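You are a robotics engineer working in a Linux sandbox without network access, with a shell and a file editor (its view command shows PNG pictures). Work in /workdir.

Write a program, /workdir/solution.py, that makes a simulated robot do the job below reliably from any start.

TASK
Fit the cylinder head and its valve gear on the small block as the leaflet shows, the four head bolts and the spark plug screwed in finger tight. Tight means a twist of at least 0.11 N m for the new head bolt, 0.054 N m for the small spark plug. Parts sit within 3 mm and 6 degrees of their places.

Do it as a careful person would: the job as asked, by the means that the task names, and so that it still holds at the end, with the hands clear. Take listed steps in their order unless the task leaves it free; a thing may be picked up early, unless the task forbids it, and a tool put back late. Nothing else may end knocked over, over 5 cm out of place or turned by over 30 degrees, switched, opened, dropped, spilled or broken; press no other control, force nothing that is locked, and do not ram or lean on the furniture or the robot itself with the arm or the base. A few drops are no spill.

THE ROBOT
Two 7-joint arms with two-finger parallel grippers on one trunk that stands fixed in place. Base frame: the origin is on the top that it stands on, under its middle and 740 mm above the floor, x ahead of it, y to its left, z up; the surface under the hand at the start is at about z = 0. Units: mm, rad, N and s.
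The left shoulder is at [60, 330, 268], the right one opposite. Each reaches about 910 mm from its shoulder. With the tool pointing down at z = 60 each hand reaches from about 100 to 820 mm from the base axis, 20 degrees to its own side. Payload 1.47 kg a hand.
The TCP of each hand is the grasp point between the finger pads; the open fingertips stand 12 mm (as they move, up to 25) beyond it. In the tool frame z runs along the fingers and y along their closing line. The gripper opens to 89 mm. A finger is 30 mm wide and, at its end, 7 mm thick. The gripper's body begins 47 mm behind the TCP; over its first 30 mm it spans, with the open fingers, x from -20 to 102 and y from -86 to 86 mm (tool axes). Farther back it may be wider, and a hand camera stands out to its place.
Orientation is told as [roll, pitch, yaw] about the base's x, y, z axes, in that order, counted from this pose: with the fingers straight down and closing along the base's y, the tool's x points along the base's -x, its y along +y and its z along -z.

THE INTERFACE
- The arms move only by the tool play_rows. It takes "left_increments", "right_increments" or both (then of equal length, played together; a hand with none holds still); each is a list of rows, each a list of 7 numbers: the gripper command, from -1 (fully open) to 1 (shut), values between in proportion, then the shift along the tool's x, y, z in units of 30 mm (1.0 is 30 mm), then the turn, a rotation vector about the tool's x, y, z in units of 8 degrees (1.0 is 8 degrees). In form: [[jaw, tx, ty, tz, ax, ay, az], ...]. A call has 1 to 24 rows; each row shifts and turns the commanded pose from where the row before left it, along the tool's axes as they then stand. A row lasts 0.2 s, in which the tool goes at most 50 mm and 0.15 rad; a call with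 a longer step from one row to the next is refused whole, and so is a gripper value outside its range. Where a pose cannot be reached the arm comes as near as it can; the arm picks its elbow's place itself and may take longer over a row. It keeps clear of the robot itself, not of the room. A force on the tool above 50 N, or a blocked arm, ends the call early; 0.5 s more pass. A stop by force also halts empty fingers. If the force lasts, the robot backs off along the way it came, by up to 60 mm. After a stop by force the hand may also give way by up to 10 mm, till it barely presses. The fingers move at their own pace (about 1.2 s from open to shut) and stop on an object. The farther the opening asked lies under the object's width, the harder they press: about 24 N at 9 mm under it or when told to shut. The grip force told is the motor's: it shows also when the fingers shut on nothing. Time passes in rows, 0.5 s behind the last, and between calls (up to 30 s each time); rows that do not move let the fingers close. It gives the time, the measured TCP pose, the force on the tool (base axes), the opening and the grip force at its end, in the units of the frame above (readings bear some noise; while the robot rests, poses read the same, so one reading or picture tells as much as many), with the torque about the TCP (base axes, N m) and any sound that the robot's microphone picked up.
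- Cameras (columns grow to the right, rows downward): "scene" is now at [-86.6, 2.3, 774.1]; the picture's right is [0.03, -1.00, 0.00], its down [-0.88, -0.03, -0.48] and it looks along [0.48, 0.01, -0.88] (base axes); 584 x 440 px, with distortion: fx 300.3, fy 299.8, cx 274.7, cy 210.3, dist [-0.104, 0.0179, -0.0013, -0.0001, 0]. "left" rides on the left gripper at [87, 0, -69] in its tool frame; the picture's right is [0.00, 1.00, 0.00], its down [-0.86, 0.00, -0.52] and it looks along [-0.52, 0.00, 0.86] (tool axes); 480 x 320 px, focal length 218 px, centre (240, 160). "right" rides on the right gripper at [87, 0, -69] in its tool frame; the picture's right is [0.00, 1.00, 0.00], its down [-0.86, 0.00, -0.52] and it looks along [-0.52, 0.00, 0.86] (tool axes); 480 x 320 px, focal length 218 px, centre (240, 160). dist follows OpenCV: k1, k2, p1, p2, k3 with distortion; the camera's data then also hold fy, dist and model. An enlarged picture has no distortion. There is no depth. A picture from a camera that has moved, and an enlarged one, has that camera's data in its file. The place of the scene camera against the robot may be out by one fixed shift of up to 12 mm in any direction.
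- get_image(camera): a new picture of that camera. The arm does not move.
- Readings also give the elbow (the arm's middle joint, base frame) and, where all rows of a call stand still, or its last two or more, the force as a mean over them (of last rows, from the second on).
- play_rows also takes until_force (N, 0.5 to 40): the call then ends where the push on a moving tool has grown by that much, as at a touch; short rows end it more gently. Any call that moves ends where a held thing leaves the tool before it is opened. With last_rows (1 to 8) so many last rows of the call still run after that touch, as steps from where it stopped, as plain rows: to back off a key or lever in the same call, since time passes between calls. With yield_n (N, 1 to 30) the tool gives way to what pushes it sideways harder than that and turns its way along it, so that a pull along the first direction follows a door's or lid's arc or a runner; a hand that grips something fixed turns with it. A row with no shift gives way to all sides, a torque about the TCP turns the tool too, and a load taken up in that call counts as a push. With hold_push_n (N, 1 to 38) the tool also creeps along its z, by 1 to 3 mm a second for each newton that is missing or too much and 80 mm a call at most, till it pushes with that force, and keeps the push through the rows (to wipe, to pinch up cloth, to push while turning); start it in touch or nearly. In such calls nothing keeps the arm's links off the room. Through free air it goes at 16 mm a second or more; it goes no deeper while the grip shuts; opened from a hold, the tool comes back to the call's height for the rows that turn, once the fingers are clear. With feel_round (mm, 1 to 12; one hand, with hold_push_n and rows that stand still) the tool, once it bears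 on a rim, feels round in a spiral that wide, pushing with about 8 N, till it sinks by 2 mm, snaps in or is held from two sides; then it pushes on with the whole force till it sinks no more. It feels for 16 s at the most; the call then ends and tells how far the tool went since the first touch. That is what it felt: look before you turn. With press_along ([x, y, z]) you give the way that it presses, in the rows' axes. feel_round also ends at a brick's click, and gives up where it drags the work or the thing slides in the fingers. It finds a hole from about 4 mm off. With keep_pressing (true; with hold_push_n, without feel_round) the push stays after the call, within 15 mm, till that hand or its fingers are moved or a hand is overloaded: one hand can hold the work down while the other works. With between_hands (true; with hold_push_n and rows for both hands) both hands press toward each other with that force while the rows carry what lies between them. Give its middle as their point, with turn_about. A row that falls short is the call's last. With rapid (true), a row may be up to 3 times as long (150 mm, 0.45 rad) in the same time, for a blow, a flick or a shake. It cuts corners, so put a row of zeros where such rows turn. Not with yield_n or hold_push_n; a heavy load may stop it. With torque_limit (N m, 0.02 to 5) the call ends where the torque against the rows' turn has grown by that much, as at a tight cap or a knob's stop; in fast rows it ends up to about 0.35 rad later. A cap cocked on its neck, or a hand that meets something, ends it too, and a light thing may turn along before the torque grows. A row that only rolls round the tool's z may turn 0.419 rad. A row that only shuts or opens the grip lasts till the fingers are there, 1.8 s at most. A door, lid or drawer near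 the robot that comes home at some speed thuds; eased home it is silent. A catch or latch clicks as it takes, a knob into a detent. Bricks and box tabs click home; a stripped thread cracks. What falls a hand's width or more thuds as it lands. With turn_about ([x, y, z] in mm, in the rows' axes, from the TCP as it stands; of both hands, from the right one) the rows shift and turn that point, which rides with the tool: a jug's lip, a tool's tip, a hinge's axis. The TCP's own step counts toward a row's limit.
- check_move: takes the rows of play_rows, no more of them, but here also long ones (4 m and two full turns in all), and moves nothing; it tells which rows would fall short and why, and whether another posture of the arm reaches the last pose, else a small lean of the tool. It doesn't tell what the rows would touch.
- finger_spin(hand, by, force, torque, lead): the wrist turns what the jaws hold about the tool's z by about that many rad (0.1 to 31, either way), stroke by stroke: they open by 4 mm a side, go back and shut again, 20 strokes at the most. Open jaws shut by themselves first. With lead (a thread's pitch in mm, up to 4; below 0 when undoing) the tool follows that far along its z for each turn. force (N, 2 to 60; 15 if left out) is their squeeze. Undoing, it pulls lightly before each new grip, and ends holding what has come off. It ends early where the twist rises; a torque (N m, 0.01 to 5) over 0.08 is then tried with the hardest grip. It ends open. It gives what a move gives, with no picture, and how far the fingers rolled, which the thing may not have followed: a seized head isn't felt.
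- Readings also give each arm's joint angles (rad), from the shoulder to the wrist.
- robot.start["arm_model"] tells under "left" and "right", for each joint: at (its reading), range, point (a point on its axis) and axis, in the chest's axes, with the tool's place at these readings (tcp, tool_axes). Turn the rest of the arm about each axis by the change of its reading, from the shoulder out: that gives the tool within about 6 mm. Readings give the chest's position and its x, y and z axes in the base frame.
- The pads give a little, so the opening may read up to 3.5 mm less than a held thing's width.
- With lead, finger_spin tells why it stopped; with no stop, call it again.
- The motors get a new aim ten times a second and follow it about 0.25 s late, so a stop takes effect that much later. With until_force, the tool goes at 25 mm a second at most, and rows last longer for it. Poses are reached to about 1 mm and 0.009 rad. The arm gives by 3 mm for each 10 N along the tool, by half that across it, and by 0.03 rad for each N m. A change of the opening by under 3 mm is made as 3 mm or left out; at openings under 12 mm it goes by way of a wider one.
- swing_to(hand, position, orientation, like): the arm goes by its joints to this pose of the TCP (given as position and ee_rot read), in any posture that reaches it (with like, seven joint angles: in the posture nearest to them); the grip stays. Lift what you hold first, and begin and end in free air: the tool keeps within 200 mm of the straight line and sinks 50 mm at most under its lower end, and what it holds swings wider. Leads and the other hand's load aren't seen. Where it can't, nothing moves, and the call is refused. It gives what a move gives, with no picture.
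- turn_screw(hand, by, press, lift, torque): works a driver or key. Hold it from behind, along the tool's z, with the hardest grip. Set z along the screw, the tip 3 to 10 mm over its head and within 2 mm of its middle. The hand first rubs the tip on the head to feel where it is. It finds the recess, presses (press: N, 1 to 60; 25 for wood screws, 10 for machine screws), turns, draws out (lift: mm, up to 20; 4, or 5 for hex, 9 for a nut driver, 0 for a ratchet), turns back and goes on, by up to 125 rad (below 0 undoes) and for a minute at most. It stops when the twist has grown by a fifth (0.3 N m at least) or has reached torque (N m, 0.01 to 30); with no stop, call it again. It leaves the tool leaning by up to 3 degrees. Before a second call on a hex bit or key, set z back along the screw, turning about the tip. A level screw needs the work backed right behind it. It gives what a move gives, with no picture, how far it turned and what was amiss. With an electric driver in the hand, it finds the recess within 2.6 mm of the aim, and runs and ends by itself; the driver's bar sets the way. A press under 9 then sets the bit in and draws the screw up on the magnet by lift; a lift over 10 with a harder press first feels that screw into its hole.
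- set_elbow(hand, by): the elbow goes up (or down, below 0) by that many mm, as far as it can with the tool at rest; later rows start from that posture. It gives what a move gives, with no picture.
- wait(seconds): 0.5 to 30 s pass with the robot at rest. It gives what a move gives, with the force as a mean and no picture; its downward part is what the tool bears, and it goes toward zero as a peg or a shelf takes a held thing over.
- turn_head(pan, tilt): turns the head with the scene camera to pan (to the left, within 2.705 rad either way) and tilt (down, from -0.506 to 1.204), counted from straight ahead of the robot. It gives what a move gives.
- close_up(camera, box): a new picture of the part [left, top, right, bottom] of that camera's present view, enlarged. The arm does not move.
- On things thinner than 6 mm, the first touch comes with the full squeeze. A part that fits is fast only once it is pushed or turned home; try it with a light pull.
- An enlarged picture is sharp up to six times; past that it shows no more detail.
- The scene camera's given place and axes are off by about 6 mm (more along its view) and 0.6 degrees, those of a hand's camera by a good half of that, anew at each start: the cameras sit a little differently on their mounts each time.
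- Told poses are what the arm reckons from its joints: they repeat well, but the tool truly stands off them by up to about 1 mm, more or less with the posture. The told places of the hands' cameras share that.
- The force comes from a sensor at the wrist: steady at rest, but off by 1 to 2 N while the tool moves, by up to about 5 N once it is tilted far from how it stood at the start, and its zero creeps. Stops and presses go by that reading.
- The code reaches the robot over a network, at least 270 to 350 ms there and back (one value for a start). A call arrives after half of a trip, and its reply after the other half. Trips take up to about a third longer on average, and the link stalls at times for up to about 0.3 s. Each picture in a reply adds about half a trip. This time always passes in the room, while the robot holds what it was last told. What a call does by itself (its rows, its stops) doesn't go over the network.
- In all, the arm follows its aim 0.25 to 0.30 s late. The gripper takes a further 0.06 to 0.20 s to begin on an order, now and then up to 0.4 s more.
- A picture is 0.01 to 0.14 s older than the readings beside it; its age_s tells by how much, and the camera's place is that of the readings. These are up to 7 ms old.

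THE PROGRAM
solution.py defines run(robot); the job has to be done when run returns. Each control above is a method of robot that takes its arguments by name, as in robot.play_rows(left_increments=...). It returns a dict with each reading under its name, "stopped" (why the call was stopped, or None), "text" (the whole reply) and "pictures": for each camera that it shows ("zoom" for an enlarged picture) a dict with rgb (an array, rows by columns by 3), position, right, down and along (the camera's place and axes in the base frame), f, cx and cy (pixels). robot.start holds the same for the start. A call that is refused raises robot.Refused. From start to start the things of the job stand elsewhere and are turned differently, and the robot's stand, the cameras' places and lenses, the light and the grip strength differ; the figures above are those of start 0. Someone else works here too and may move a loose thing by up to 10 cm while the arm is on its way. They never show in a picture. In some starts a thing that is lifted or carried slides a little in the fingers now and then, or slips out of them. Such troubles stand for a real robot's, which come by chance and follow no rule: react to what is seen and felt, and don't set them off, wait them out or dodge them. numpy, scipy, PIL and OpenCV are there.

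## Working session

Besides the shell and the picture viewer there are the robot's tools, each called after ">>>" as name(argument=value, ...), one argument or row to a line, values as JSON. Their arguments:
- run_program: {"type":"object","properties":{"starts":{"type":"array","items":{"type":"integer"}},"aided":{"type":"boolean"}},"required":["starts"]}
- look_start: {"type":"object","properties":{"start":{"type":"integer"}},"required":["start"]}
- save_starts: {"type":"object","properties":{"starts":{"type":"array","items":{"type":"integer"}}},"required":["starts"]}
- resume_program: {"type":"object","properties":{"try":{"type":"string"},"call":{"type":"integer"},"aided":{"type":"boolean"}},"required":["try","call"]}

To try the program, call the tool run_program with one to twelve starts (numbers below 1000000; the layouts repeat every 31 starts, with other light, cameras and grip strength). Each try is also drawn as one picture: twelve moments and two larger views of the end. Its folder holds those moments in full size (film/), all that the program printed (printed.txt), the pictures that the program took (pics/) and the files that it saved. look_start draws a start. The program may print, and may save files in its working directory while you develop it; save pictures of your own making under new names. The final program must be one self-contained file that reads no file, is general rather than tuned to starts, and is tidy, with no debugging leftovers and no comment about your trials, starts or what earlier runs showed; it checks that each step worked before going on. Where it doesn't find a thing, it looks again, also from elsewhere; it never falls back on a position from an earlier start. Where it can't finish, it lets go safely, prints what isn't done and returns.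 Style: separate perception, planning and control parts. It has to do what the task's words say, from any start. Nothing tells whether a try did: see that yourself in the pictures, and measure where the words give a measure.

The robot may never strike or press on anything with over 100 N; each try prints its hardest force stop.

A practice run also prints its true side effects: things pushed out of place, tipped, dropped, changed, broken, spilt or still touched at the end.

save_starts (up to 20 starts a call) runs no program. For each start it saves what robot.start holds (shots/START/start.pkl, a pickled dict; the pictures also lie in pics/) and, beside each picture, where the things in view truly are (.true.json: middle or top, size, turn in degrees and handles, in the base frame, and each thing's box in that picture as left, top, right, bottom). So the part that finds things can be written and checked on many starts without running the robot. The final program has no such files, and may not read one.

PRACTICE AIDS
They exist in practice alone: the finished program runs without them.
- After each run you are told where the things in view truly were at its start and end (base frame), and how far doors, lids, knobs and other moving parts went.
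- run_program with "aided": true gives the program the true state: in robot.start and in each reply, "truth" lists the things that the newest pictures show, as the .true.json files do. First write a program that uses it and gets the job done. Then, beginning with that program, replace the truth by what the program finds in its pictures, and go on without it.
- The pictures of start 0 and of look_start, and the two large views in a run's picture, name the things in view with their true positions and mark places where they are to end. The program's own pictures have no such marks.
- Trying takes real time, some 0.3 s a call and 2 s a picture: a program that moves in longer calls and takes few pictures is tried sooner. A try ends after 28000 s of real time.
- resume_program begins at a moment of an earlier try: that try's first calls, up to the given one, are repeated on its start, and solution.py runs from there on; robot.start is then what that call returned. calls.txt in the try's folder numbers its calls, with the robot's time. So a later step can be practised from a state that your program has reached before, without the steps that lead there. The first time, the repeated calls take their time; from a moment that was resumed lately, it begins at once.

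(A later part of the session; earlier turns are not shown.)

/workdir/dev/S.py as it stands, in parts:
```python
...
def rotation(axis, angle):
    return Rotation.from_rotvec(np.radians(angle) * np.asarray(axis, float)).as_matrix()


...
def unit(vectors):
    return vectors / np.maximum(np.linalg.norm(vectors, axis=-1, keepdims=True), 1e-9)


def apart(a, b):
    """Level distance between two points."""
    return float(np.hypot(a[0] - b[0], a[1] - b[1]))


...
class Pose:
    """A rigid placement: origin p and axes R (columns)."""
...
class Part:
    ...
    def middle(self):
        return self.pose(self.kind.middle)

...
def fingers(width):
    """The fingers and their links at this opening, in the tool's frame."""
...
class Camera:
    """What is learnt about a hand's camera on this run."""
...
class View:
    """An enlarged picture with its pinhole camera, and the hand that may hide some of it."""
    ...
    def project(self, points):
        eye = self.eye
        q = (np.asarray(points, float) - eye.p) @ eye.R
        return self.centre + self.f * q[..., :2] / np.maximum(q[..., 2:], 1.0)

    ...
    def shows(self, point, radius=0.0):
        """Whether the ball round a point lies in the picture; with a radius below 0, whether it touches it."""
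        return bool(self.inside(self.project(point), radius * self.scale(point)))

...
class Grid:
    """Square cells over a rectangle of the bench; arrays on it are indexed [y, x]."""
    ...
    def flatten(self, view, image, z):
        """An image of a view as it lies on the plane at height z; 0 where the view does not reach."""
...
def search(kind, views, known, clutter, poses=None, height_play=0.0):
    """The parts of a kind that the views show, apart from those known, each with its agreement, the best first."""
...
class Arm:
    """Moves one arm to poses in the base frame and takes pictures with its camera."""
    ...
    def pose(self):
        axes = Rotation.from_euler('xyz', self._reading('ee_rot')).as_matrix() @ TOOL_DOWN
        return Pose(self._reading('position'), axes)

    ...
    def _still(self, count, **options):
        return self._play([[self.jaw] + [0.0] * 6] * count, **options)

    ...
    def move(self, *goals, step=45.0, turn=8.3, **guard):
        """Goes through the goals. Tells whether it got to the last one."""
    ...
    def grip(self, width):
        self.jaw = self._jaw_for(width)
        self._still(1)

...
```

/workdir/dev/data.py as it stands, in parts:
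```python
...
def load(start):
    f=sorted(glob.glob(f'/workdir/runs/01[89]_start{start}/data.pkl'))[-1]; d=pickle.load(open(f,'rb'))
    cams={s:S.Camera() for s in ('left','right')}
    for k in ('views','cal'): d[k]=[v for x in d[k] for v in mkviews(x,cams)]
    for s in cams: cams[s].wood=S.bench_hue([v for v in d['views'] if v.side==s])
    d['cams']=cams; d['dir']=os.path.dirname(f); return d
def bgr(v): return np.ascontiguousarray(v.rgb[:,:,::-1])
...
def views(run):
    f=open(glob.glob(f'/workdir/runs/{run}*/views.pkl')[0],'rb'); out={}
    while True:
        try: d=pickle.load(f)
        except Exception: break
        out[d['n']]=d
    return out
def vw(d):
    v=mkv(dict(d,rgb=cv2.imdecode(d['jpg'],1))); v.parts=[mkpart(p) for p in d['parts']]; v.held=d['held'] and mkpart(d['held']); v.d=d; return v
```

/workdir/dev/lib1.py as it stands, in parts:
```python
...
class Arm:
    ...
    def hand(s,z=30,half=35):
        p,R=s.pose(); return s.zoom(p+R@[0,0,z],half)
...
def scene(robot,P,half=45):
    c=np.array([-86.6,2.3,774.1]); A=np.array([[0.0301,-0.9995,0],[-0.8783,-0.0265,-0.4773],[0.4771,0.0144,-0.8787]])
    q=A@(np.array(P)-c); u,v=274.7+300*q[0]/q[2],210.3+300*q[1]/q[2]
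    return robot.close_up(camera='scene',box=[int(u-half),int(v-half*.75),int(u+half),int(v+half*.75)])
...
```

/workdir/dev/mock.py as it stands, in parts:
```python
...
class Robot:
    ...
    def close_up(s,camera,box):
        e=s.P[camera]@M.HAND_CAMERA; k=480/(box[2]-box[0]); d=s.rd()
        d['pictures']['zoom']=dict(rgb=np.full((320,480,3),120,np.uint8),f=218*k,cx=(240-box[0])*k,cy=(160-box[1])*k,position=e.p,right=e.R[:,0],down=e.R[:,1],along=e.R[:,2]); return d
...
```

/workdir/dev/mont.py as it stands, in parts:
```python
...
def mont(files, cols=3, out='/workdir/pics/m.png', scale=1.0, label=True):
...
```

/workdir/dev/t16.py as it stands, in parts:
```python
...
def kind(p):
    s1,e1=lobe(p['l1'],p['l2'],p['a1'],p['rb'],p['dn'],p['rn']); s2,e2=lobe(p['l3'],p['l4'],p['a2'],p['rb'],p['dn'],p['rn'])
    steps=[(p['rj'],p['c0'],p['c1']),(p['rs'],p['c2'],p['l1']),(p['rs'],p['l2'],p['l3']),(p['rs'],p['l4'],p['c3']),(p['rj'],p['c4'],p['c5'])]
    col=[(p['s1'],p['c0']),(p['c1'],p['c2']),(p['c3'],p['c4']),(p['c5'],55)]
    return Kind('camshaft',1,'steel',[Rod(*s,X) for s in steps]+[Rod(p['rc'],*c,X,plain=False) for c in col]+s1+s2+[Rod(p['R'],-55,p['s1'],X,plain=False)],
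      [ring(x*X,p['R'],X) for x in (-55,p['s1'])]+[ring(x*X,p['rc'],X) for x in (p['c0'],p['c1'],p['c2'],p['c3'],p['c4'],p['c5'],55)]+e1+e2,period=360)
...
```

```bash
cd /workdir; cat dev/mont.py; cat > dev/t20.py <<'E'
from data import *
V=views('022_start1')
ims=[bgr(vw(V[n])) for n in (224,225,226,240,241,243,245,247,249,250,264,265)]
mont(ims,4)
E
python3 dev/t20.py; sed -n '/ 710 /p;/ 722 /p' runs/022_start1/log.txt; sed -n '705,715p' runs/022_start1/calls.txt | cut -c1-300
```

```text
import cv2, numpy as np, sys, glob, os
def mont(files, cols=3, out='/workdir/pics/m.png', scale=1.0, label=True):
    ims=[cv2.imread(f) if isinstance(f,str) else f for f in files]
    h=max(i.shape[0] for i in ims); w=max(i.shape[1] for i in ims)
    rows=(len(ims)+cols-1)//cols
    M=np.zeros((rows*h,cols*w,3),np.uint8)
    for k,i in enumerate(ims):
        if i.ndim==2: i=cv2.cvtColor(i,cv2.COLOR_GRAY2BGR)
        i=i.copy()
        if label: cv2.putText(i,os.path.basename(files[k])[:-4] if isinstance(files[k],str) else str(k),(3,14),0,0.45,(0,255,255),1)
        M[k//cols*h:k//cols*h+i.shape[0],k%cols*w:k%cols*w+i.shape[1]]=i
    if scale!=1: M=cv2.resize(M,None,fx=scale,fy=scale,interpolation=cv2.INTER_AREA if scale<1 else cv2.INTER_CUBIC)
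    cv2.imwrite(out,M)
if __name__=='__main__':
    cols=int(sys.argv[1]); sc=float(sys.argv[2]); mont(sys.argv[3:],cols,scale=sc)
 646   942  710   confirmed #225 [ 424.2 -225.1   15.8] true[0.8 1.1 0.2] t0
 710  1034  784    play_rows r ['until_force'] at[ 427. -307.   50.] STOP=stopped in row 7 (right hand): the force on the tool changed by as much as was asked; the commanded pose now lies on the row's line, as far along as the tool got | 
 722  1047  790    play_rows r ['until_force'] at[ 426. -260.   50.] STOP=stopped in row 7 (right hand): the force on the tool changed by as much as was asked; the commanded pose now lies on the row's line, as far along as the tool got | 
705 1027.6 s play_rows
706 1029.3 s play_rows
707 1029.6 s close_up
708 1030.9 s play_rows
709 1032.0 s play_rows
710 1034.1 s play_rows
711 1035.6 s play_rows
712 1036.8 s play_rows
713 1037.2 s check_move
714 1038.3 s play_rows
715 1038.8 s close_up
```

View /workdir/pics/m.png

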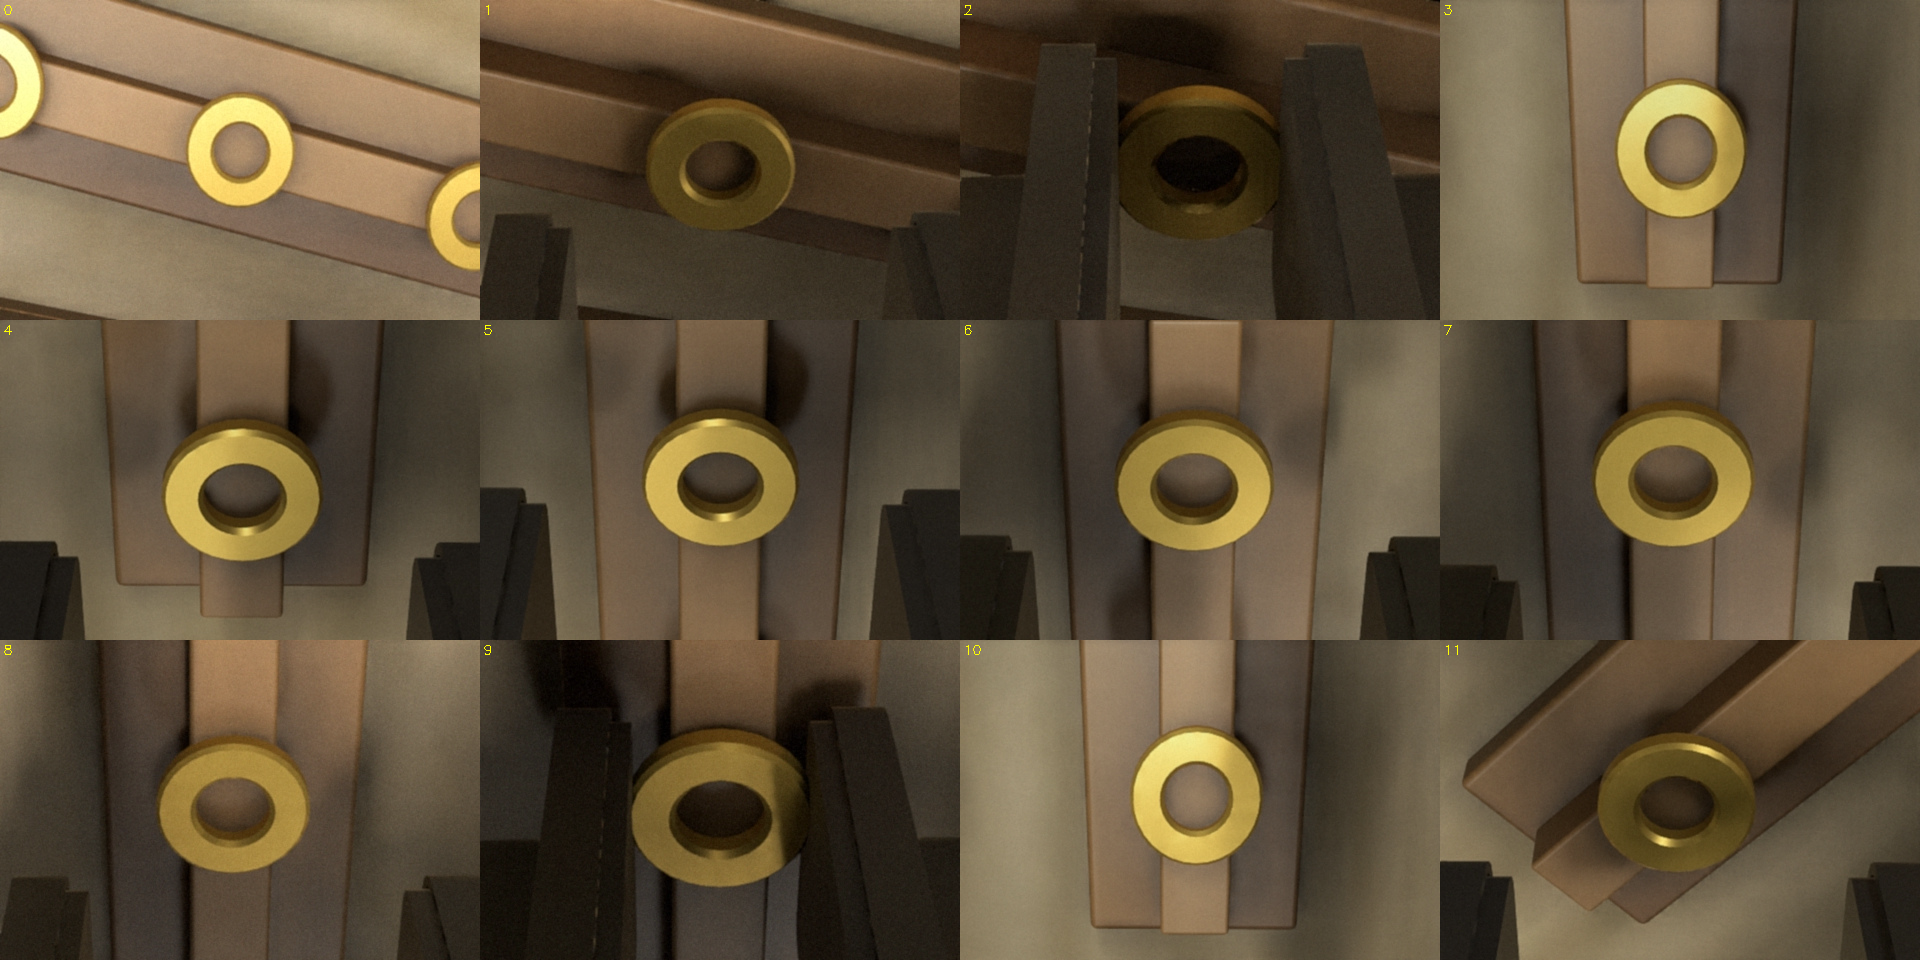

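```bash
cd /workdir; cat > dev/t21.py <<'E'
from data import *
V=views('022_start1')
v=vw(V[241])
for p in v.parts:
    if S.apart(p.middle,[424,-300])<160: print(p.kind.name,p.middle.round(1))
print(v.hand.pose.p, v.hand.pose.yaw)
# orthophoto of survey
vs=[vw(V[n]) for n in range(1,49)]
G=S.Grid((250,-480),(650,-80),0.5)
best=[x for x in vs if x.shows(np.array([430,-290,0.]),10)]
ims=[]
for x in best[:6]:
    im=G.flatten(x,bgr(x),14).astype(np.uint8)[::-1]; ims.append(im)
mont(ims[:4],2,scale=0.7)
E
python3 dev/t21.py
```

```text
washer [ 424.4 -266.    15.8]
washer [ 424.6 -307.3   15.8]
bolt [ 486.7 -203.7   48.5]
bolt [ 492.7 -299.6   48.5]
bolt [ 489.9 -251.6   48.5]
bolt [ 495.7 -346.4   48.5]
plug [ 355.7 -282.8   43. ]
[ 425.1 -308.5   68.2] -90.18384343318147
```

View /workdir/pics/m.png

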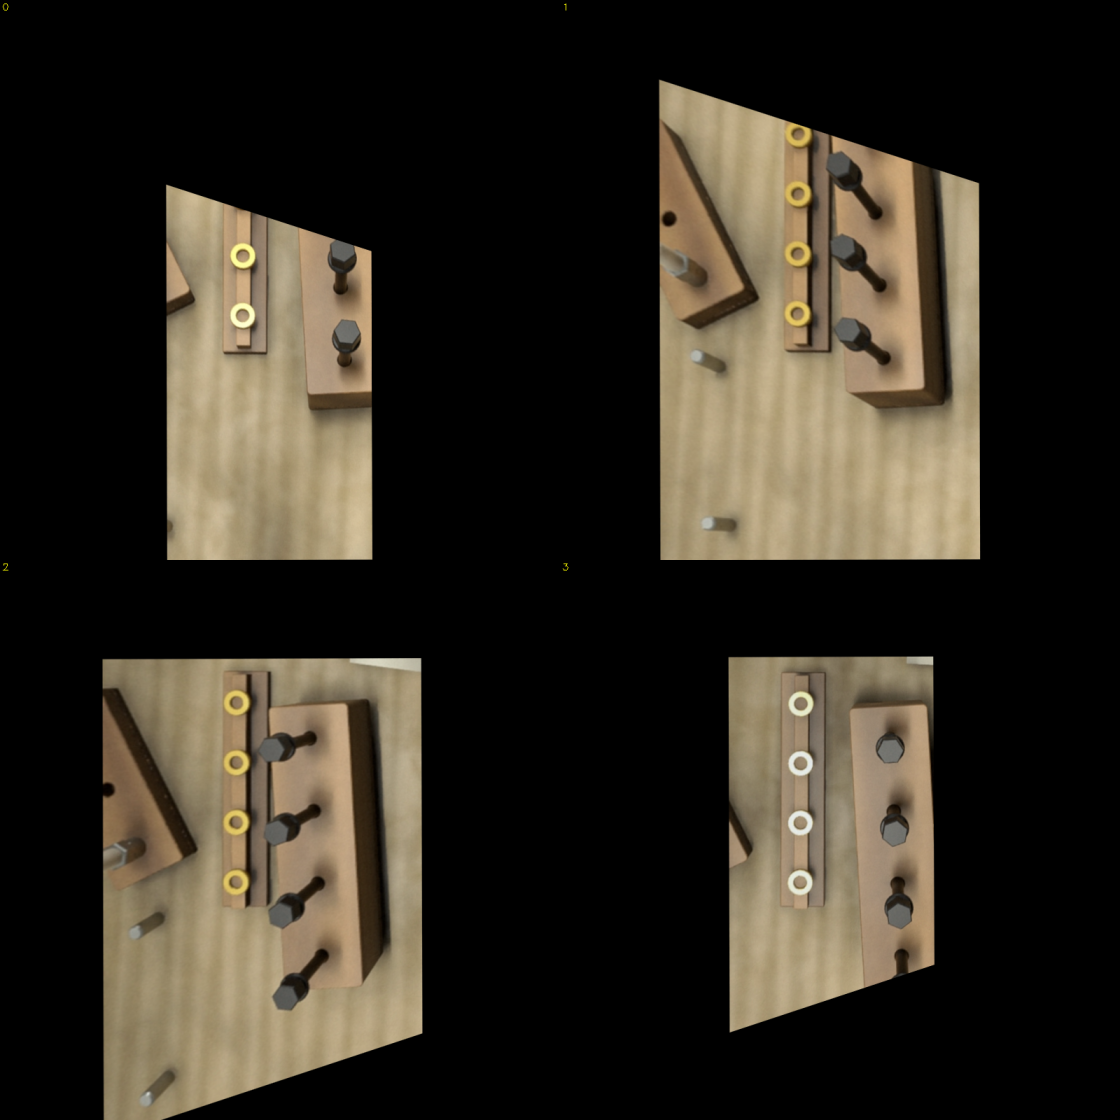

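```bash
cd /workdir; cat > dev/slips.py <<'E'
import re,sys,glob,numpy as np
for f in sorted(glob.glob(f'/workdir/runs/{sys.argv[1]}_start*/log.txt')):
    g=None;n=0
    for l in open(f):
        m=re.search(r'(gripped|lifted|entry) #(\d+) (\w+) .* w([\d.]+) .*true\[(.*?)\] t(\d+)',l)
        if 'slipped' in l: print(f.split('/')[-2],l.strip()[:150])
        if not m:
            if re.search(r'(lifted|entry).*true\?',l) and 'bolt' not in l: print(f.split('/')[-2],l.strip()[:150])
            continue
        d=np.array(m[5].split(),float); t=int(m[6])
        if m[1]=='gripped': g=d;gt=t;n+=1
        if (np.linalg.norm(d)>2.3 or (t>2 and m[3]!='camshaft')): print(f.split('/')[-2],l.strip()[:150])
    print(f.split('/')[-2],n,'picks')
E
python3 dev/slips.py 022 | awk '{c[$1]++; if(c[$1]<=9 || /picks/) print}'; grep -v check_move runs/022_start7/log.txt | grep -B3 -A2 'met some' | cut -c1-170 | head -40
```

```text
022_start1 18 picks
022_start2 6 picks
022_start3 294   429  456   entry #106 spring [443.8  84.8  19.1] w15.6 F[-0.5  0.3 -0.1] true[-3.8  2.2 -0.1] t0
022_start3 323   494  586   entry #112 spring [441.4  85.3  17.7] w15.6 F[-0.9  0.4 -0.1] true[-2.4  0.7  2.3] t0
022_start3 407   661  787   gripped #128 spring [418.5 215.5  11. ] w16.8 F[0.3 0.  0.1] true[ 1.5  1.5 14. ] t0
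022_start3 409   663  788   lifted #129 spring [418.4 215.5  40.6] w16.8 F[ 0.8 -0.1 -0.6] true[ 1.6  2.5 14.4] t0
022_start3 411   669  791   entry #130 spring [335.8  45.4 128.9] w16.8 F[ 0.5  0.6 -0.3] true[-0.8 -2.4 14.1] t0
022_start3 420   704  910   entry #131 spring [418.9 218.1  22.6] w16.8 F[1.  0.  0.4] true[ 0.1  0.9 12.4] t0
022_start3 452   774  968   gripped #136 spring [419.5 218.5  11. ] w16.8 F[-1.1  0.5 -0.9] true[ 1.5 -0.5 14. ] t0
022_start3 454   776  969   lifted #137 spring [419.  219.   41.3] w16.8 F[-1.1  0.7 -0.8] true[ 2.  -0.  14.7] t0
022_start3 456   779  972   entry #138 spring [335.8  44.  128.1] w16.8 F[-1.1  0.7 -0.9] true[ 0.2 -1.  14.9] t0
022_start3 11 picks
022_start4 215   287  240   gripped #86 head [195.2  92.3  26. ] w30.7 F[-0.7  0.1  1.9] true[-0.2 -1.3 -3. ] t0
022_start4 217   289  241   lifted #87 head [194.9  91.7  55.6] w30.7 F[ 0.6  0.3 -5.6] true[ 0.1 -0.7 -2.6] t0
022_start4 219   293  243   entry #88 head [284.6 -70.4 118.6] w30.7 F[-0.2  0.4 -5.4] true[ 0.4 -0.6 -2.6] t0
022_start4 304   434  447   entry #106 spring [429.4 -13.7  17.8] w15.7 F[-0.1  0.   0.4] true[ 0.6 -0.3  2.2] t1
022_start4 424   695  937   entry #129 spring [379.9 120.6  23.4] w15.7 F[-0.4  0.5 -1. ] true[ 0.1 -0.6  2.6] t2
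022_start4 530   960 1648   entry #147 spring [380.  119.9  23.7] w15.7 F[-0.1  0.9 -0.3] true[1.  0.1 2.3] t1
022_start4 13 picks
022_start5 19 picks
022_start6 216   298  240   lifted #87 head [196.8 362.   52.4] w30.8 F[ 1.5 -0.1 -8.1] true[ 1.2  0.  -0.4] t14
022_start6 218   304  244   entry #88 head [285.2 129.6 120.3] w30.8 F[ 0.1 -3.  -1.3] true[-0.2  0.4 -1.3] t5
022_start6 370   533  467   entry #134 camshaft [285.7 133.3 146.6] w6.1 F[-0.5 -1.3 -1.9] true[ 0.3  1.7 -6.6] t3
022_start6 377   555  547   entry #135 camshaft [341.8 473.3  45.8] w6.1 F[ 0.2 -1.3 -2.2] true[-0.8  0.7 -6.8] t7
022_start6 16 picks
022_start7 7 picks
022_start9 321   400  278   gripped #168 dowel [  81.  -144.1   12. ] w10.0 F[ 0.2 -0.3 -0.1] true[-1.   0.1  0. ] t3
022_start9 323   402  279   lifted #169 dowel [  81.3 -143.8   41.5] w10.0 F[ 0.6 -0.3 -0.6] true[-1.3 -0.2  0.5] t3
022_start9 325   407  281   entry #170 dowel [250.9 106.6  95.8] w10.0 F[ 0.2 -1.   0.4] true[-0.9 -0.6  0.2] t3
022_start9 350   439  295   entry #178 gasket [286.  130.2  96.5] w23.2 F[ 0.  -0.2 -1.4] true[-0.  -0.2 -1.5] t3
022_start9 519   750  676   entry #212 spring [207.8 -60.1  18.7] w15.6 F[ 0.7  0.5 -0.6] true[0.2 0.1 2.3] t1
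022_start9 573   868  857   entry #223 spring [ 480.5 -220.7   18.7] w15.6 F[ 0.6  0.6 -0.4] true[-0.5 -0.3  2.3] t1
022_start9 608   963 1155   entry #229 spring [ 481.9 -220.    18. ] w15.6 F[ 0.3 -0.2  0.4] true[-0.9 -0.   3. ] t0
022_start9 676  1139 1608   entry #241 spring [ 484.3 -220.5   19.7] w15.6 F[ 0.5  0.7 -0.8] true[-0.3  0.5  4.3] t1
022_start9 12 picks
 151   219  188 way dowel left lean0 hold0 tw-87 open22 g[ 0. 11. 39.] crowd7 seat tilt0
 154   224  189   confirmed #70 [255.8 307.8  18. ] true?
 155   226  189    play_rows l ['until_force'] at[256. 319.  70.] STOP=None | left hand out of reach, approached as far as the arm can: row 2 (row 2: the arm would meet t
 156   227  189 SETBACK the fingers met something
 160   234  193   examined #71 dowel [255.7 307.   18. ] true[ 0.3 -0.   2. ] t0
 162   234  195 way dowel left lean0 hold0 tw94 open22 g[ 0. 11. 39.] crowd8 seat tilt0
 165   240  196   confirmed #72 [255.7 307.   18. ] true[ 0.3 -0.   2. ] t0
 168   244  197    play_rows l ['until_force'] at[256. 318.  70.] STOP=None | left hand out of reach, approached as far as the arm can: row 2 (row 2: the arm would meet t
 169   245  197 SETBACK the fingers met something
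 176   268  206   examined #73 dowel [255.4 306.4  18. ] true[0.6 0.6 2. ] t0
 178   268  208 way dowel right lean0 hold0 tw17 open22 g[ 0. 11. 39.] crowd8 seat tilt0
--
 398   601  391 way tappet left lean-24 hold0 tw-77 open29 g[-0. -1. 41.] crowd286 seat tilt24
 401   609  393   confirmed #124 [185.  265.4   8.2] true[ 0.  -0.4 -0.2] t0
 403   613  398    play_rows l ['until_force'] at[184. 264.  62.] STOP=stopped in row 4 (left hand): the force on the tool changed by as much as was asked; the commanded 
 404   614  402 SETBACK the fingers met something
 409   623  405   examined #125 tappet [186.  265.6   8.2] true[-1.  -0.6 -0.2] t0
 419   648  414   examined #126 tappet [185.5 264.4   8.2] true[-0.5  0.6 -0.2] t0
--
 429   670  422 way tappet left lean24 hold0 tw102 open29 g[-0. -1. 41.] crowd338 seat tilt24
 432   675  423   confirmed #128 [185.8 265.7   8.2] true[-0.8 -0.7 -0.2] t0
 436   680  428    play_rows l ['until_force'] at[185. 265.  63.] STOP=stopped in row 4 (left hand): the force on the tool changed by as much as was asked; the commanded 
 437   682  432 SETBACK the fingers met something
 449   704  440   examined #129 tappet [185.4 264.6   8.2] true[-0.4  0.4 -0.2] t0
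 458   724  450   examined #130 tappet [185.3 265.3   8.2] true[-0.3 -0.3 -0.2] t0
 460   724  452 way tappet left lean-24 hold0 tw-77 open29 g[-0. -1. 41.] crowd309 seat tilt24
 463   733  454   confirmed #131 [185.3 265.3   8.2] true[-0.3 -0.3 -0.2] t0
 465   736  459    play_rows l ['until_force'] at[185. 263.  62.] STOP=stopped in row 5 (left hand): the force on the tool changed by as much as was asked; the commanded 
 466   738  463 SETBACK the fingers met something
 470   744  466   examined #132 tappet [185.2 265.5   8.2] true[-0.2 -0.5 -0.2] t0
 472   744  467 way tappet left lean24 hold0 tw103 open29 g[-0. -1. 41.] crowd298 seat tilt24
 475   752  469   confirmed #133 [185.2 265.5   8.2] true[-0.2 -0.5 -0.2] t0
 479   758  474    play_rows l ['until_force'] at[185. 264.  62.] STOP=stopped in row 5 (left hand): the force on the tool changed by as much as was asked; the commanded 
 480   759  477 SETBACK the fingers met something
 489   781  484   examined #134 tappet [185.4 264.4   8.2] true[-0.4  0.6 -0.2] t0
 497   802  491   examined #135 tappet [185.2 265.5   8.2] true[-0.2 -0.5 -0.2] t0
 499   802  492 way tappet left lean-12 hold0 tw-3 open34 g[-4.  2. 39.] crowd495 seat tilt12
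 502   808  498   confirmed #136 [185.2 265.5   8.2] true[-0.2 -0.5 -0.2] t0
 506   813  533    play_rows l ['until_force'] at[181. 268.  69.] STOP=stopped in row 2 (left hand): the force on the tool changed by as much as was asked; the commanded 
 507   814  539 SETBACK the fingers met something
```

```bash
cd /workdir; for s in 1 6; do echo == $s; grep -v check_move runs/022_start$s/log.txt | awk '/examined #[0-9]* camshaft/{p=1} /examined #[0-9]* cap/{p=0} p' | grep -v -e confirmed -e lifted | cut -c1-150 | head -50; done
```

```text
== 1
 383   540  399   examined #131 camshaft [203.9 394.4  17.2] true[ 0.1  0.6 -0.2] t165 roll-167.5
 387   540  403 way camshaft left lean45 hold1 tw112 open18 g[-52.  21. -33.] crowd0 seat tilt37
 394   560  407   gripped #133 camshaft [204.3 394.6  17.1] w5.9 F[0.1 1.3 0.6] true[-0.3  0.4 -0.1] t165
 399   570  412   entry #135 camshaft [334.5 -18.9 147.1] w5.9 F[ 0.1  0.4 -1.8] true[-0.5  0.9 -1.1] t111
 401   576  439   lowered left=0.8 aside[-0.1  0.6]
 421   602  462   placed #144 camshaft off[0.3 0.8 2.5] roll97.5 true[ 0.6  1.1 -0.5] t99 AGAIN
 439   632  480   examined #152 camshaft [335.4 -19.1 129.4] true[ 0.6  1.1 -0.4] t99 roll97.5
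 441   632  482 way camshaft left lean35 hold1 tw51 open18 g[-52.  35.  18.] crowd6 seat tilt37
 448   650  491   gripped #154 camshaft [335.5 -18.8 129.4] w5.9 F[ 0.1  2.  -0.2] true[ 0.5  0.8 -0.4] t99
 452   656  499   entry #156 camshaft [335.1 -18.4 146.7] w5.9 F[ 0.5  0.3 -1.4] true[-1.1  0.4 -0.7] t27
 454   661  510   lowered left=0.5 aside[ 1.  -0.4]
 474   686  528   placed #165 camshaft off[ 0.8 -0.2  0.6] roll25.0 true[0.5 0.7 0.4] t27 AGAIN
 492   715  544   examined #173 camshaft [334.5 -19.6 127.5] true[0.5 0.6 0.5] t27 roll25.0
 494   715  545 way camshaft left lean0 hold0 tw47 open18 g[-52.  15.  33.] crowd0 seat tilt25
 501   732  554   gripped #175 camshaft [334.6 -19.3 127.3] w5.9 F[-0.3  2.  -0.1] true[0.4 0.3 0.7] t27
 505   736  560   entry #177 camshaft [335.  -19.  148.3] w5.9 F[ 0.2  0.2 -2.1] true[ 1.   1.  -1.3] t2
 507   741  570   lowered left=0.1 aside[-0.1 -0.2]
 527   767  591   placed #186 camshaft off[ 0.8 -0.4  0.7] roll10.0 true[0.7 0.6 0.3] t7 AGAIN
 545   796  606   examined #194 camshaft [334.3 -19.7 127.8] true[0.7 0.7 0.2] t7 roll7.5
 547   796  608 way camshaft left lean0 hold0 tw47 open18 g[-52.   5.  36.] crowd0 seat tilt7
 554   812  616   gripped #196 camshaft [334.3 -19.2 127.7] w5.9 F[ 0.3  1.9 -0.3] true[0.7 0.2 0.3] t7
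 558   816  625   entry #198 camshaft [335.3 -19.2 146.8] w5.9 F[ 0.1  0.3 -2.6] true[-0.3  1.2 -0.8] t1
 560   821  631   lowered left=0.6 aside[-0.1 -0.1]
 580   846  651   placed #207 camshaft off[ 0.4 -0.1  0.9] roll2.5 true[0.5 1.3 0.1] t0 ok
== 6
 355   506  458   examined #130 camshaft [342.1 473.1  26.3] true[-0.1 -0.1 -0.3] t5 roll-7.5
 357   506  460 way camshaft left lean0 hold0 tw-53 open18 g[-52.  -5.  36.] crowd0 seat tilt8
 366   526  464   gripped #132 camshaft [342.  472.8  26.4] w6.1 F[ 0.  -0.8  0.2] true[-0.   0.2 -0.4] t5
 370   533  467   entry #134 camshaft [285.7 133.3 146.6] w6.1 F[-0.5 -1.3 -1.9] true[ 0.3  1.7 -6.6] t3
 372   540  486   lowered left=4.5 aside[0.2 0.2]
 373   548  529    play_rows l ['hold_push_n', 'feel_round', 'press_along'] at[280. 183. 168.] STOP=stopped in row 10 (left hand): it sank and bears a
 374   550  540   lowered left=4.5 aside[-0.1 -3. ]
 375   551  544 SETBACK the camshaft does not go in
 377   555  547   entry #135 camshaft [341.8 473.3  45.8] w6.1 F[ 0.2 -1.3 -2.2] true[-0.8  0.7 -6.8] t7
 382   566  552   lowered left=3.4 aside[0.  0.3]
 402   599  567   examined #143 camshaft [341.9 473.6  26. ] true[ 0.1 -0.6  0. ] t11 roll-12.5
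 404   599  568 way camshaft left lean0 hold0 tw127 open18 g[-52.  -8.  36.] crowd0 seat tilt13
 413   617  574   gripped #145 camshaft [342.1 473.5  26.1] w6.1 F[ 0.3 -0.9  0. ] true[-0.1 -0.5 -0.1] t11
 418   631  580   entry #147 camshaft [286.2 134.1 146.9] w6.1 F[-0.3 -1.7 -1.6] true[ 0.8 -0.1 -1.9] t2
 420   637  605   lowered left=0.6 aside[ 0.1 -0.6]
 439   657  623   placed #156 camshaft off[-0.3  0.1  0.5] roll5.0 true[-0.4 -0.6  0.5] t4 AGAIN
 459   697  641   examined #164 camshaft [285.5 133.2 127.7] true[-0.5 -0.2  0.3] t4 roll2.5
 461   697  642 way camshaft right lean0 hold0 tw-66 open18 g[-52.   2.  37.] crowd0 seat tilt2
 467   716  650   gripped #166 camshaft [285.4 132.8 127.8] w6.1 F[-0.7 -0.1  0.6] true[-0.4  0.2  0.2] t4
 471   720  656   entry #168 camshaft [285.3 133.3 146.5] w6.1 F[-1.  -0.2 -1.9] true[-0.3 -0.3 -0.5] t2
 473   726  677   lowered left=0.9 aside[0.2 0.4]
 492   749  702   placed #177 camshaft off[-0.3 -0.2  1. ] roll-0.0 true[-0.2 -0.1  0. ] t2 ok
```

```bash
cd /workdir; sed -n '/ 155 /p' runs/022_start7/log.txt; grep -A14 'examined #123' runs/022_start7/log.txt | cut -c1-330; ls shots/7/pics; cat > dev/t22.py <<'E'
from data import *
V=views('022_start7')
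v=vw(V[124])
for p in v.parts:
    if S.apart(p.middle,[185,265])<200: print(p.kind.name,p.middle.round(1))
vs=[vw(V[n]) for n in range(1,49)]
G=S.Grid((0,80),(400,480),0.5)
best=[x for x in vs if x.shows(np.array([185,265,0.]),10)]
ims=[cv2.resize(G.flatten(x,bgr(x),8).astype(np.uint8)[::-1],(480,480)) for x in best[:2]]
im=cv2.imread(glob.glob('/workdir/shots/7/pics/*scene.png')[0])
mont([im]+ims+[bgr(vw(V[n])) for n in (123,124,133)],3)
E
python3 dev/t22.py
```

```text
 155   226  189    play_rows l ['until_force'] at[256. 319.  70.] STOP=None | left hand out of reach, approached as far as the arm can: row 2 (row 2: the arm would meet the robot's body; short by 4.0 mm and 0.0 rad)
 396   601  390   examined #123 tappet [185.  265.4   8.2] true[ 0.  -0.4 -0.2] t0
 398   601  391 way tappet left lean-24 hold0 tw-77 open29 g[-0. -1. 41.] crowd286 seat tilt24
 401   609  393   confirmed #124 [185.  265.4   8.2] true[ 0.  -0.4 -0.2] t0
 403   613  398    play_rows l ['until_force'] at[184. 264.  62.] STOP=stopped in row 4 (left hand): the force on the tool changed by as much as was asked; the commanded pose now lies on the row's line, as far along as the tool got | 
 404   614  402 SETBACK the fingers met something
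 409   623  405   examined #125 tappet [186.  265.6   8.2] true[-1.  -0.6 -0.2] t0
 410   623  407    check_move l [] at[171. 211.  94.] STOP=None | left hand would fall short: row 17, 18 (row 17: the arm would meet the robot's body; short by 54.0 mm and 0.14 rad; no clear posture reaches the last pose from here; it does with the tool turned by [0.0, 0.262, 0.0] rad about the base axes)
 414   636  411    check_move r [] at[ 200. -629.  400.] STOP=None | right hand would fall short: row 20 (row 20: the arm would meet the other arm; short by 17.0 mm and 0.017 rad; no clear posture reaches the last pose from here; it does with the tool turned by [0.0, 0.262, 0.0] rad about the base axes)
 415   636  411    check_move r [] at[ 200. -629.  400.] STOP=None | right hand would fall short: row 20 (row 20: the arm would meet the other arm; short by 25.0 mm and 0.035 rad; no clear posture reaches the last pose from here; it does with the tool turned by [0.0, 0.262, 0.0] rad about the base axes)
 419   648  414   examined #126 tappet [185.5 264.4   8.2] true[-0.5  0.6 -0.2] t0
 420   648  415    check_move r [] at[266. 251. 214.] STOP=None | right hand would fall short: row 6, 7, 8, 9, 10, 11, 12, 13, 14 (row 6: the arm would meet the other arm; short by 6.0 mm and 0.087 rad; no clear posture reaches the last pose from here; it does with the tool turned by [0.122, 0.209, 0.105] rad about the base 
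 427   670  421   examined #127 tappet [185.8 265.7   8.2] true[-0.8 -0.7 -0.2] t0
 429   670  422 way tappet left lean24 hold0 tw102 open29 g[-0. -1. 41.] crowd338 seat tilt24
 432   675  423   confirmed #128 [185.8 265.7   8.2] true[-0.8 -0.7 -0.2] t0
 436   680  428    play_rows l ['until_force'] at[185. 265.  63.] STOP=stopped in row 4 (left hand): the force on the tool changed by as much as was asked; the commanded pose now lies on the row's line, as far along as the tool got | 
000_left.json
000_left.png
000_left.true.json
000_right.json
000_right.png
000_right.true.json
000_scene.json
000_scene.png
000_scene.true.json
block [285.  230.1  40. ]
dowel [320.3 275.3  80. ]
dowel [250.3 206.   80. ]
gasket [285.3 230.   81. ]
head [285.9 230.  105. ]
spring [286.3 244.1 105. ]
spring [286.1 216.2 105. ]
tappet [285.9 244.  110.2]
tappet [185.  265.4   8.2]
```

View /workdir/pics/m.png

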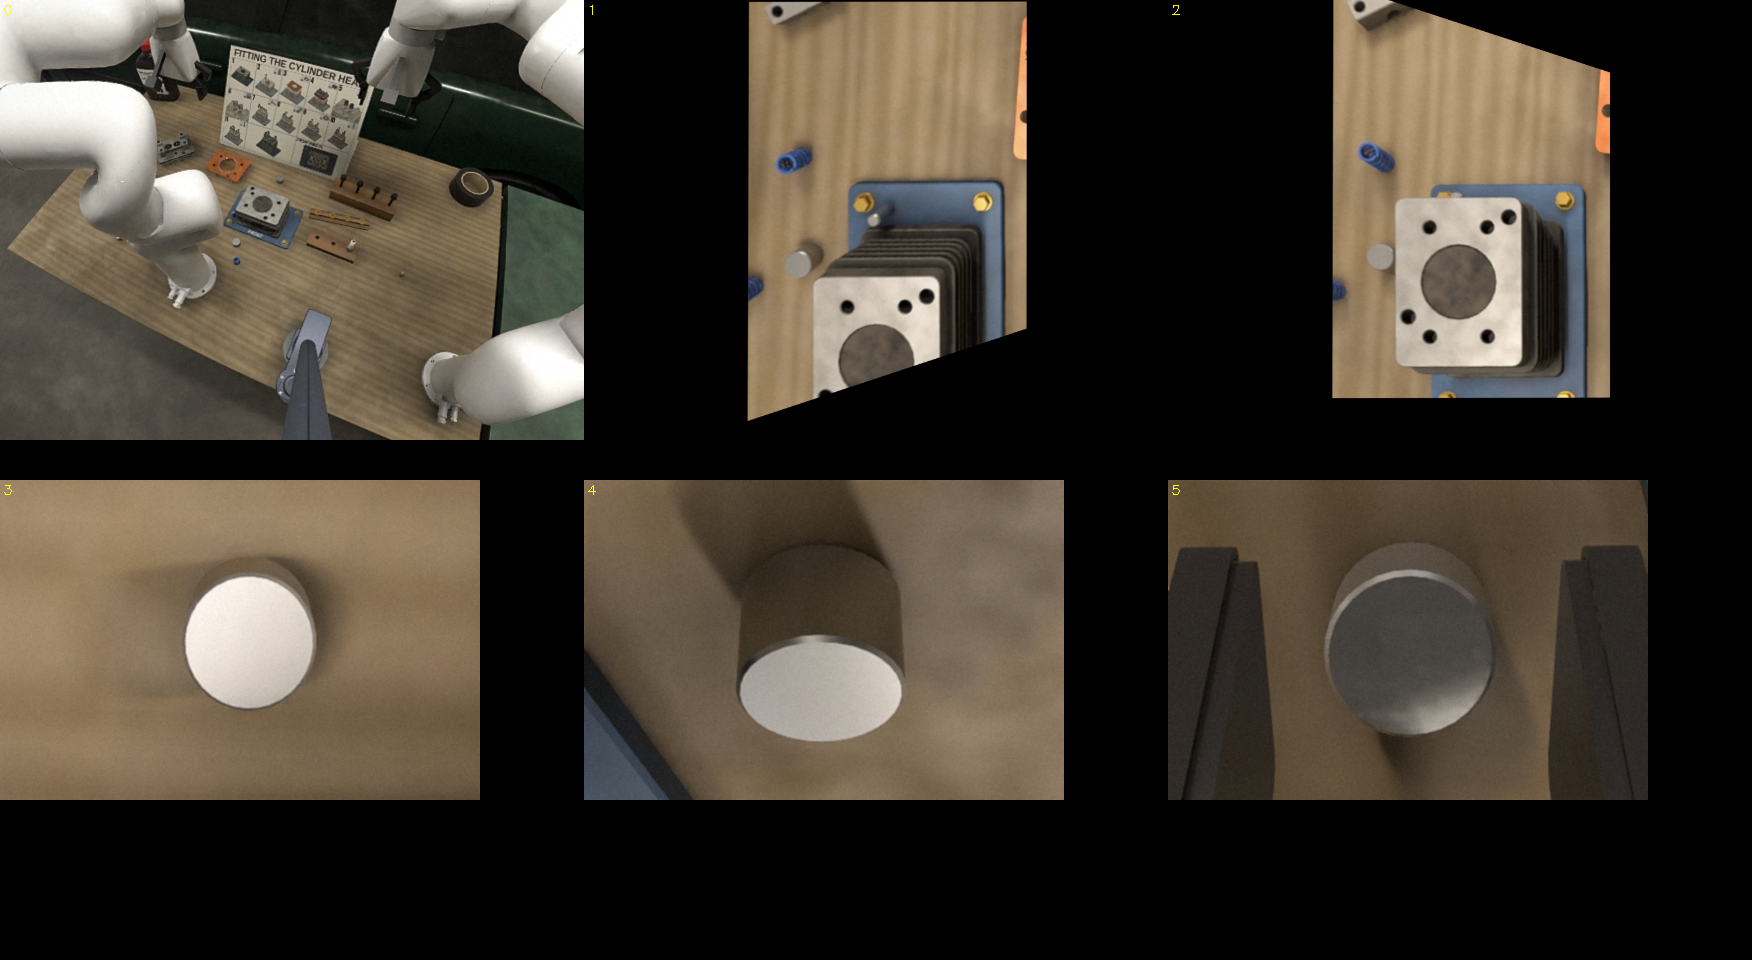

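```bash
cd /workdir; cat > dev/x_hand.py <<'E'


import pickle
def run(robot):
    arm=Arm(robot,'left',dict(robot.start)); out=[]
    eye=np.array(robot.start['pictures']['scene']['position'])
    p=np.array([300.,30,380]); d=unit(eye-p); y=unit(np.cross(Z,-d)); 
    R=np.transpose([d,y,np.cross(d,y)])
    print(R)
    robot.turn_head(pan=0.05,tilt=0.75)
    for spin,ws in ((0,(10,30,60,88.7)),(90,(30,)),(-90,(30,))):
        g=Pose(p,R@rotation(Z,spin)); print(arm.move(g))
        for w in ws:
            arm.grip(w); arm._still(3)
            r=robot.get_image(camera='scene')['pictures']['scene']
            q=(g((0,0,-60))-r['position']); c=np.array([r['cx']+r['f']*q@r['right']/(q@r['along']), r['cy']+r['f']*q@r['down']/(q@r['along'])])
            z=robot.close_up(camera='scene',box=[int(c[0]-80),int(c[1]-60),int(c[0]+80),int(c[1]+60)])['pictures']['zoom']
            out.append(dict(pic=z,pose=arm.pose.__dict__,w=arm.width))
    pickle.dump(out,open('hand.pkl','wb'))
E
python3 dev/data.py dev/x_hand.py
```

```text
(no output)
```

>>> run_program(
  starts=[5],
  aided=true,
)

```text
start 5: the program ran to its end; ended at 32 s after 28 calls; force stops 0; side effects: none; picture: runs/023_start5/film.png
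truly, at the start (base frame, mm): head dowel middle [38.0, 211.0, 12.0], turned -158.0 degrees; head dowel middle [192.0, -191.0, 12.0], turned 87.0 degrees; head gasket middle [362.0, 432.0, 15.0], turned -95.0 degrees; valve spring middle [316.0, 252.0, 11.0], turned -70.0 degrees; bucket tappet middle [385.0, 194.0, 8.0], turned -165.0 degrees; valve spring middle [308.0, 192.0, 11.0], turned 84.0 degrees; bucket tappet middle [214.0, 104.0, 8.0], turned -177.0 degrees; camshaft cap middle [335.0, 673.0, 7.0], turned -97.0 degrees; camshaft cap middle [457.0, 539.0, 7.0], turned -68.0 degrees; head washer middle [299.0, 59.0, 16.0], turned -83.0 degrees; head washer middle [304.0, 17.0, 16.0], turned -83.0 degrees; head washer middle [309.0, -24.0, 16.0], turned -83.0 degrees; head washer middle [314.0, -66.0, 16.0], turned -83.0 degrees; new head bolt middle [385.0, 86.0, 49.0], turned -88.0 degrees; new head bolt middle [387.0, 38.0, 49.0], turned -71.0 degrees; new head bolt middle [388.0, -10.0, 49.0], turned -54.0 degrees
truly, at the end (base frame, mm): head dowel middle [192.0, -191.0, 12.0], turned 87.0 degrees; head gasket middle [362.0, 432.0, 15.0], turned -95.0 degrees; small cylinder head middle [105.0, 523.0, 23.0], turned -89.0 degrees; valve spring middle [316.0, 252.0, 11.0], turned -70.0 degrees; bucket tappet middle [385.0, 194.0, 8.0], turned -165.0 degrees; valve spring middle [308.0, 192.0, 11.0], turned 84.0 degrees; bucket tappet middle [214.0, 104.0, 8.0], turned -177.0 degrees; camshaft cap middle [335.0, 673.0, 7.0], turned -97.0 degrees; camshaft cap middle [457.0, 539.0, 7.0], turned -68.0 degrees; head washer middle [299.0, 59.0, 16.0], turned -83.0 degrees; head washer middle [304.0, 17.0, 16.0], turned -83.0 degrees; head washer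 middle [309.0, -24.0, 16.0], turned -83.0 degrees; head washer middle [314.0, -66.0, 16.0], turned -83.0 degrees; new head bolt middle [385.0, 86.0, 49.0], turned -88.0 degrees; new head bolt middle [387.0, 38.0, 49.0], turned -71.0 degrees; new head bolt middle [388.0, -10.0, 49.0], turned -54.0 degrees
[[-0.70906897  0.00657548 -0.70510847]
 [ 0.00466257  0.99997838  0.00463653]
 [ 0.70512372 -0.         -0.7090843 ]]
False
False
False
```

```bash
cd /workdir; cat > dev/t23.py <<'E'
from data import *
D=pickle.load(open('/workdir/runs/023_start5/hand.pkl','rb')); ims=[]
for d in D:
    pose=S.Pose(**d['pose']); v=S.View(d['pic'],S.Camera(),None); im=cv2.resize(bgr(v),None,fx=1.5,fy=1.5,interpolation=cv2.INTER_CUBIC)
    print(pose.p,pose.R.round(2).tolist(),d['w'],v.rgb.shape)
    for s in S.fingers(round(d['w'])).solids+S.HAND_BODY:
        h=cv2.convexHull((1.5*v.project(pose(s.corners))).round().astype(np.int32)); cv2.polylines(im,[h],True,(0,255,0),1)
    ims.append(im)
mont(ims,2)
E
python3 dev/t23.py
```

```text
[314.7 128.2 373.7] [[-0.81, 0.0, -0.58], [0.0, 1.0, 0.0], [0.58, 0.0, -0.81]] 10.4 (443, 584, 3)
[314.7 128.2 373.7] [[-0.81, 0.0, -0.58], [0.0, 1.0, 0.0], [0.58, -0.0, -0.81]] 30.4 (443, 584, 3)
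[314.7 128.2 373.7] [[-0.81, 0.0, -0.58], [0.0, 1.0, -0.0], [0.58, -0.0, -0.81]] 60.4 (443, 584, 3)
[313.4 128.4 372.2] [[-0.82, 0.01, -0.58], [0.01, 1.0, 0.01], [0.58, 0.0, -0.82]] 87.6 (443, 584, 3)
[314.5 127.2 373.8] [[-0.81, 0.02, -0.58], [0.02, 1.0, -0.0], [0.58, -0.02, -0.81]] 30.0 (443, 584, 3)
[314.5 127.2 373.8] [[-0.81, 0.02, -0.58], [0.02, 1.0, -0.0], [0.58, -0.02, -0.81]] 30.0 (443, 584, 3)
```

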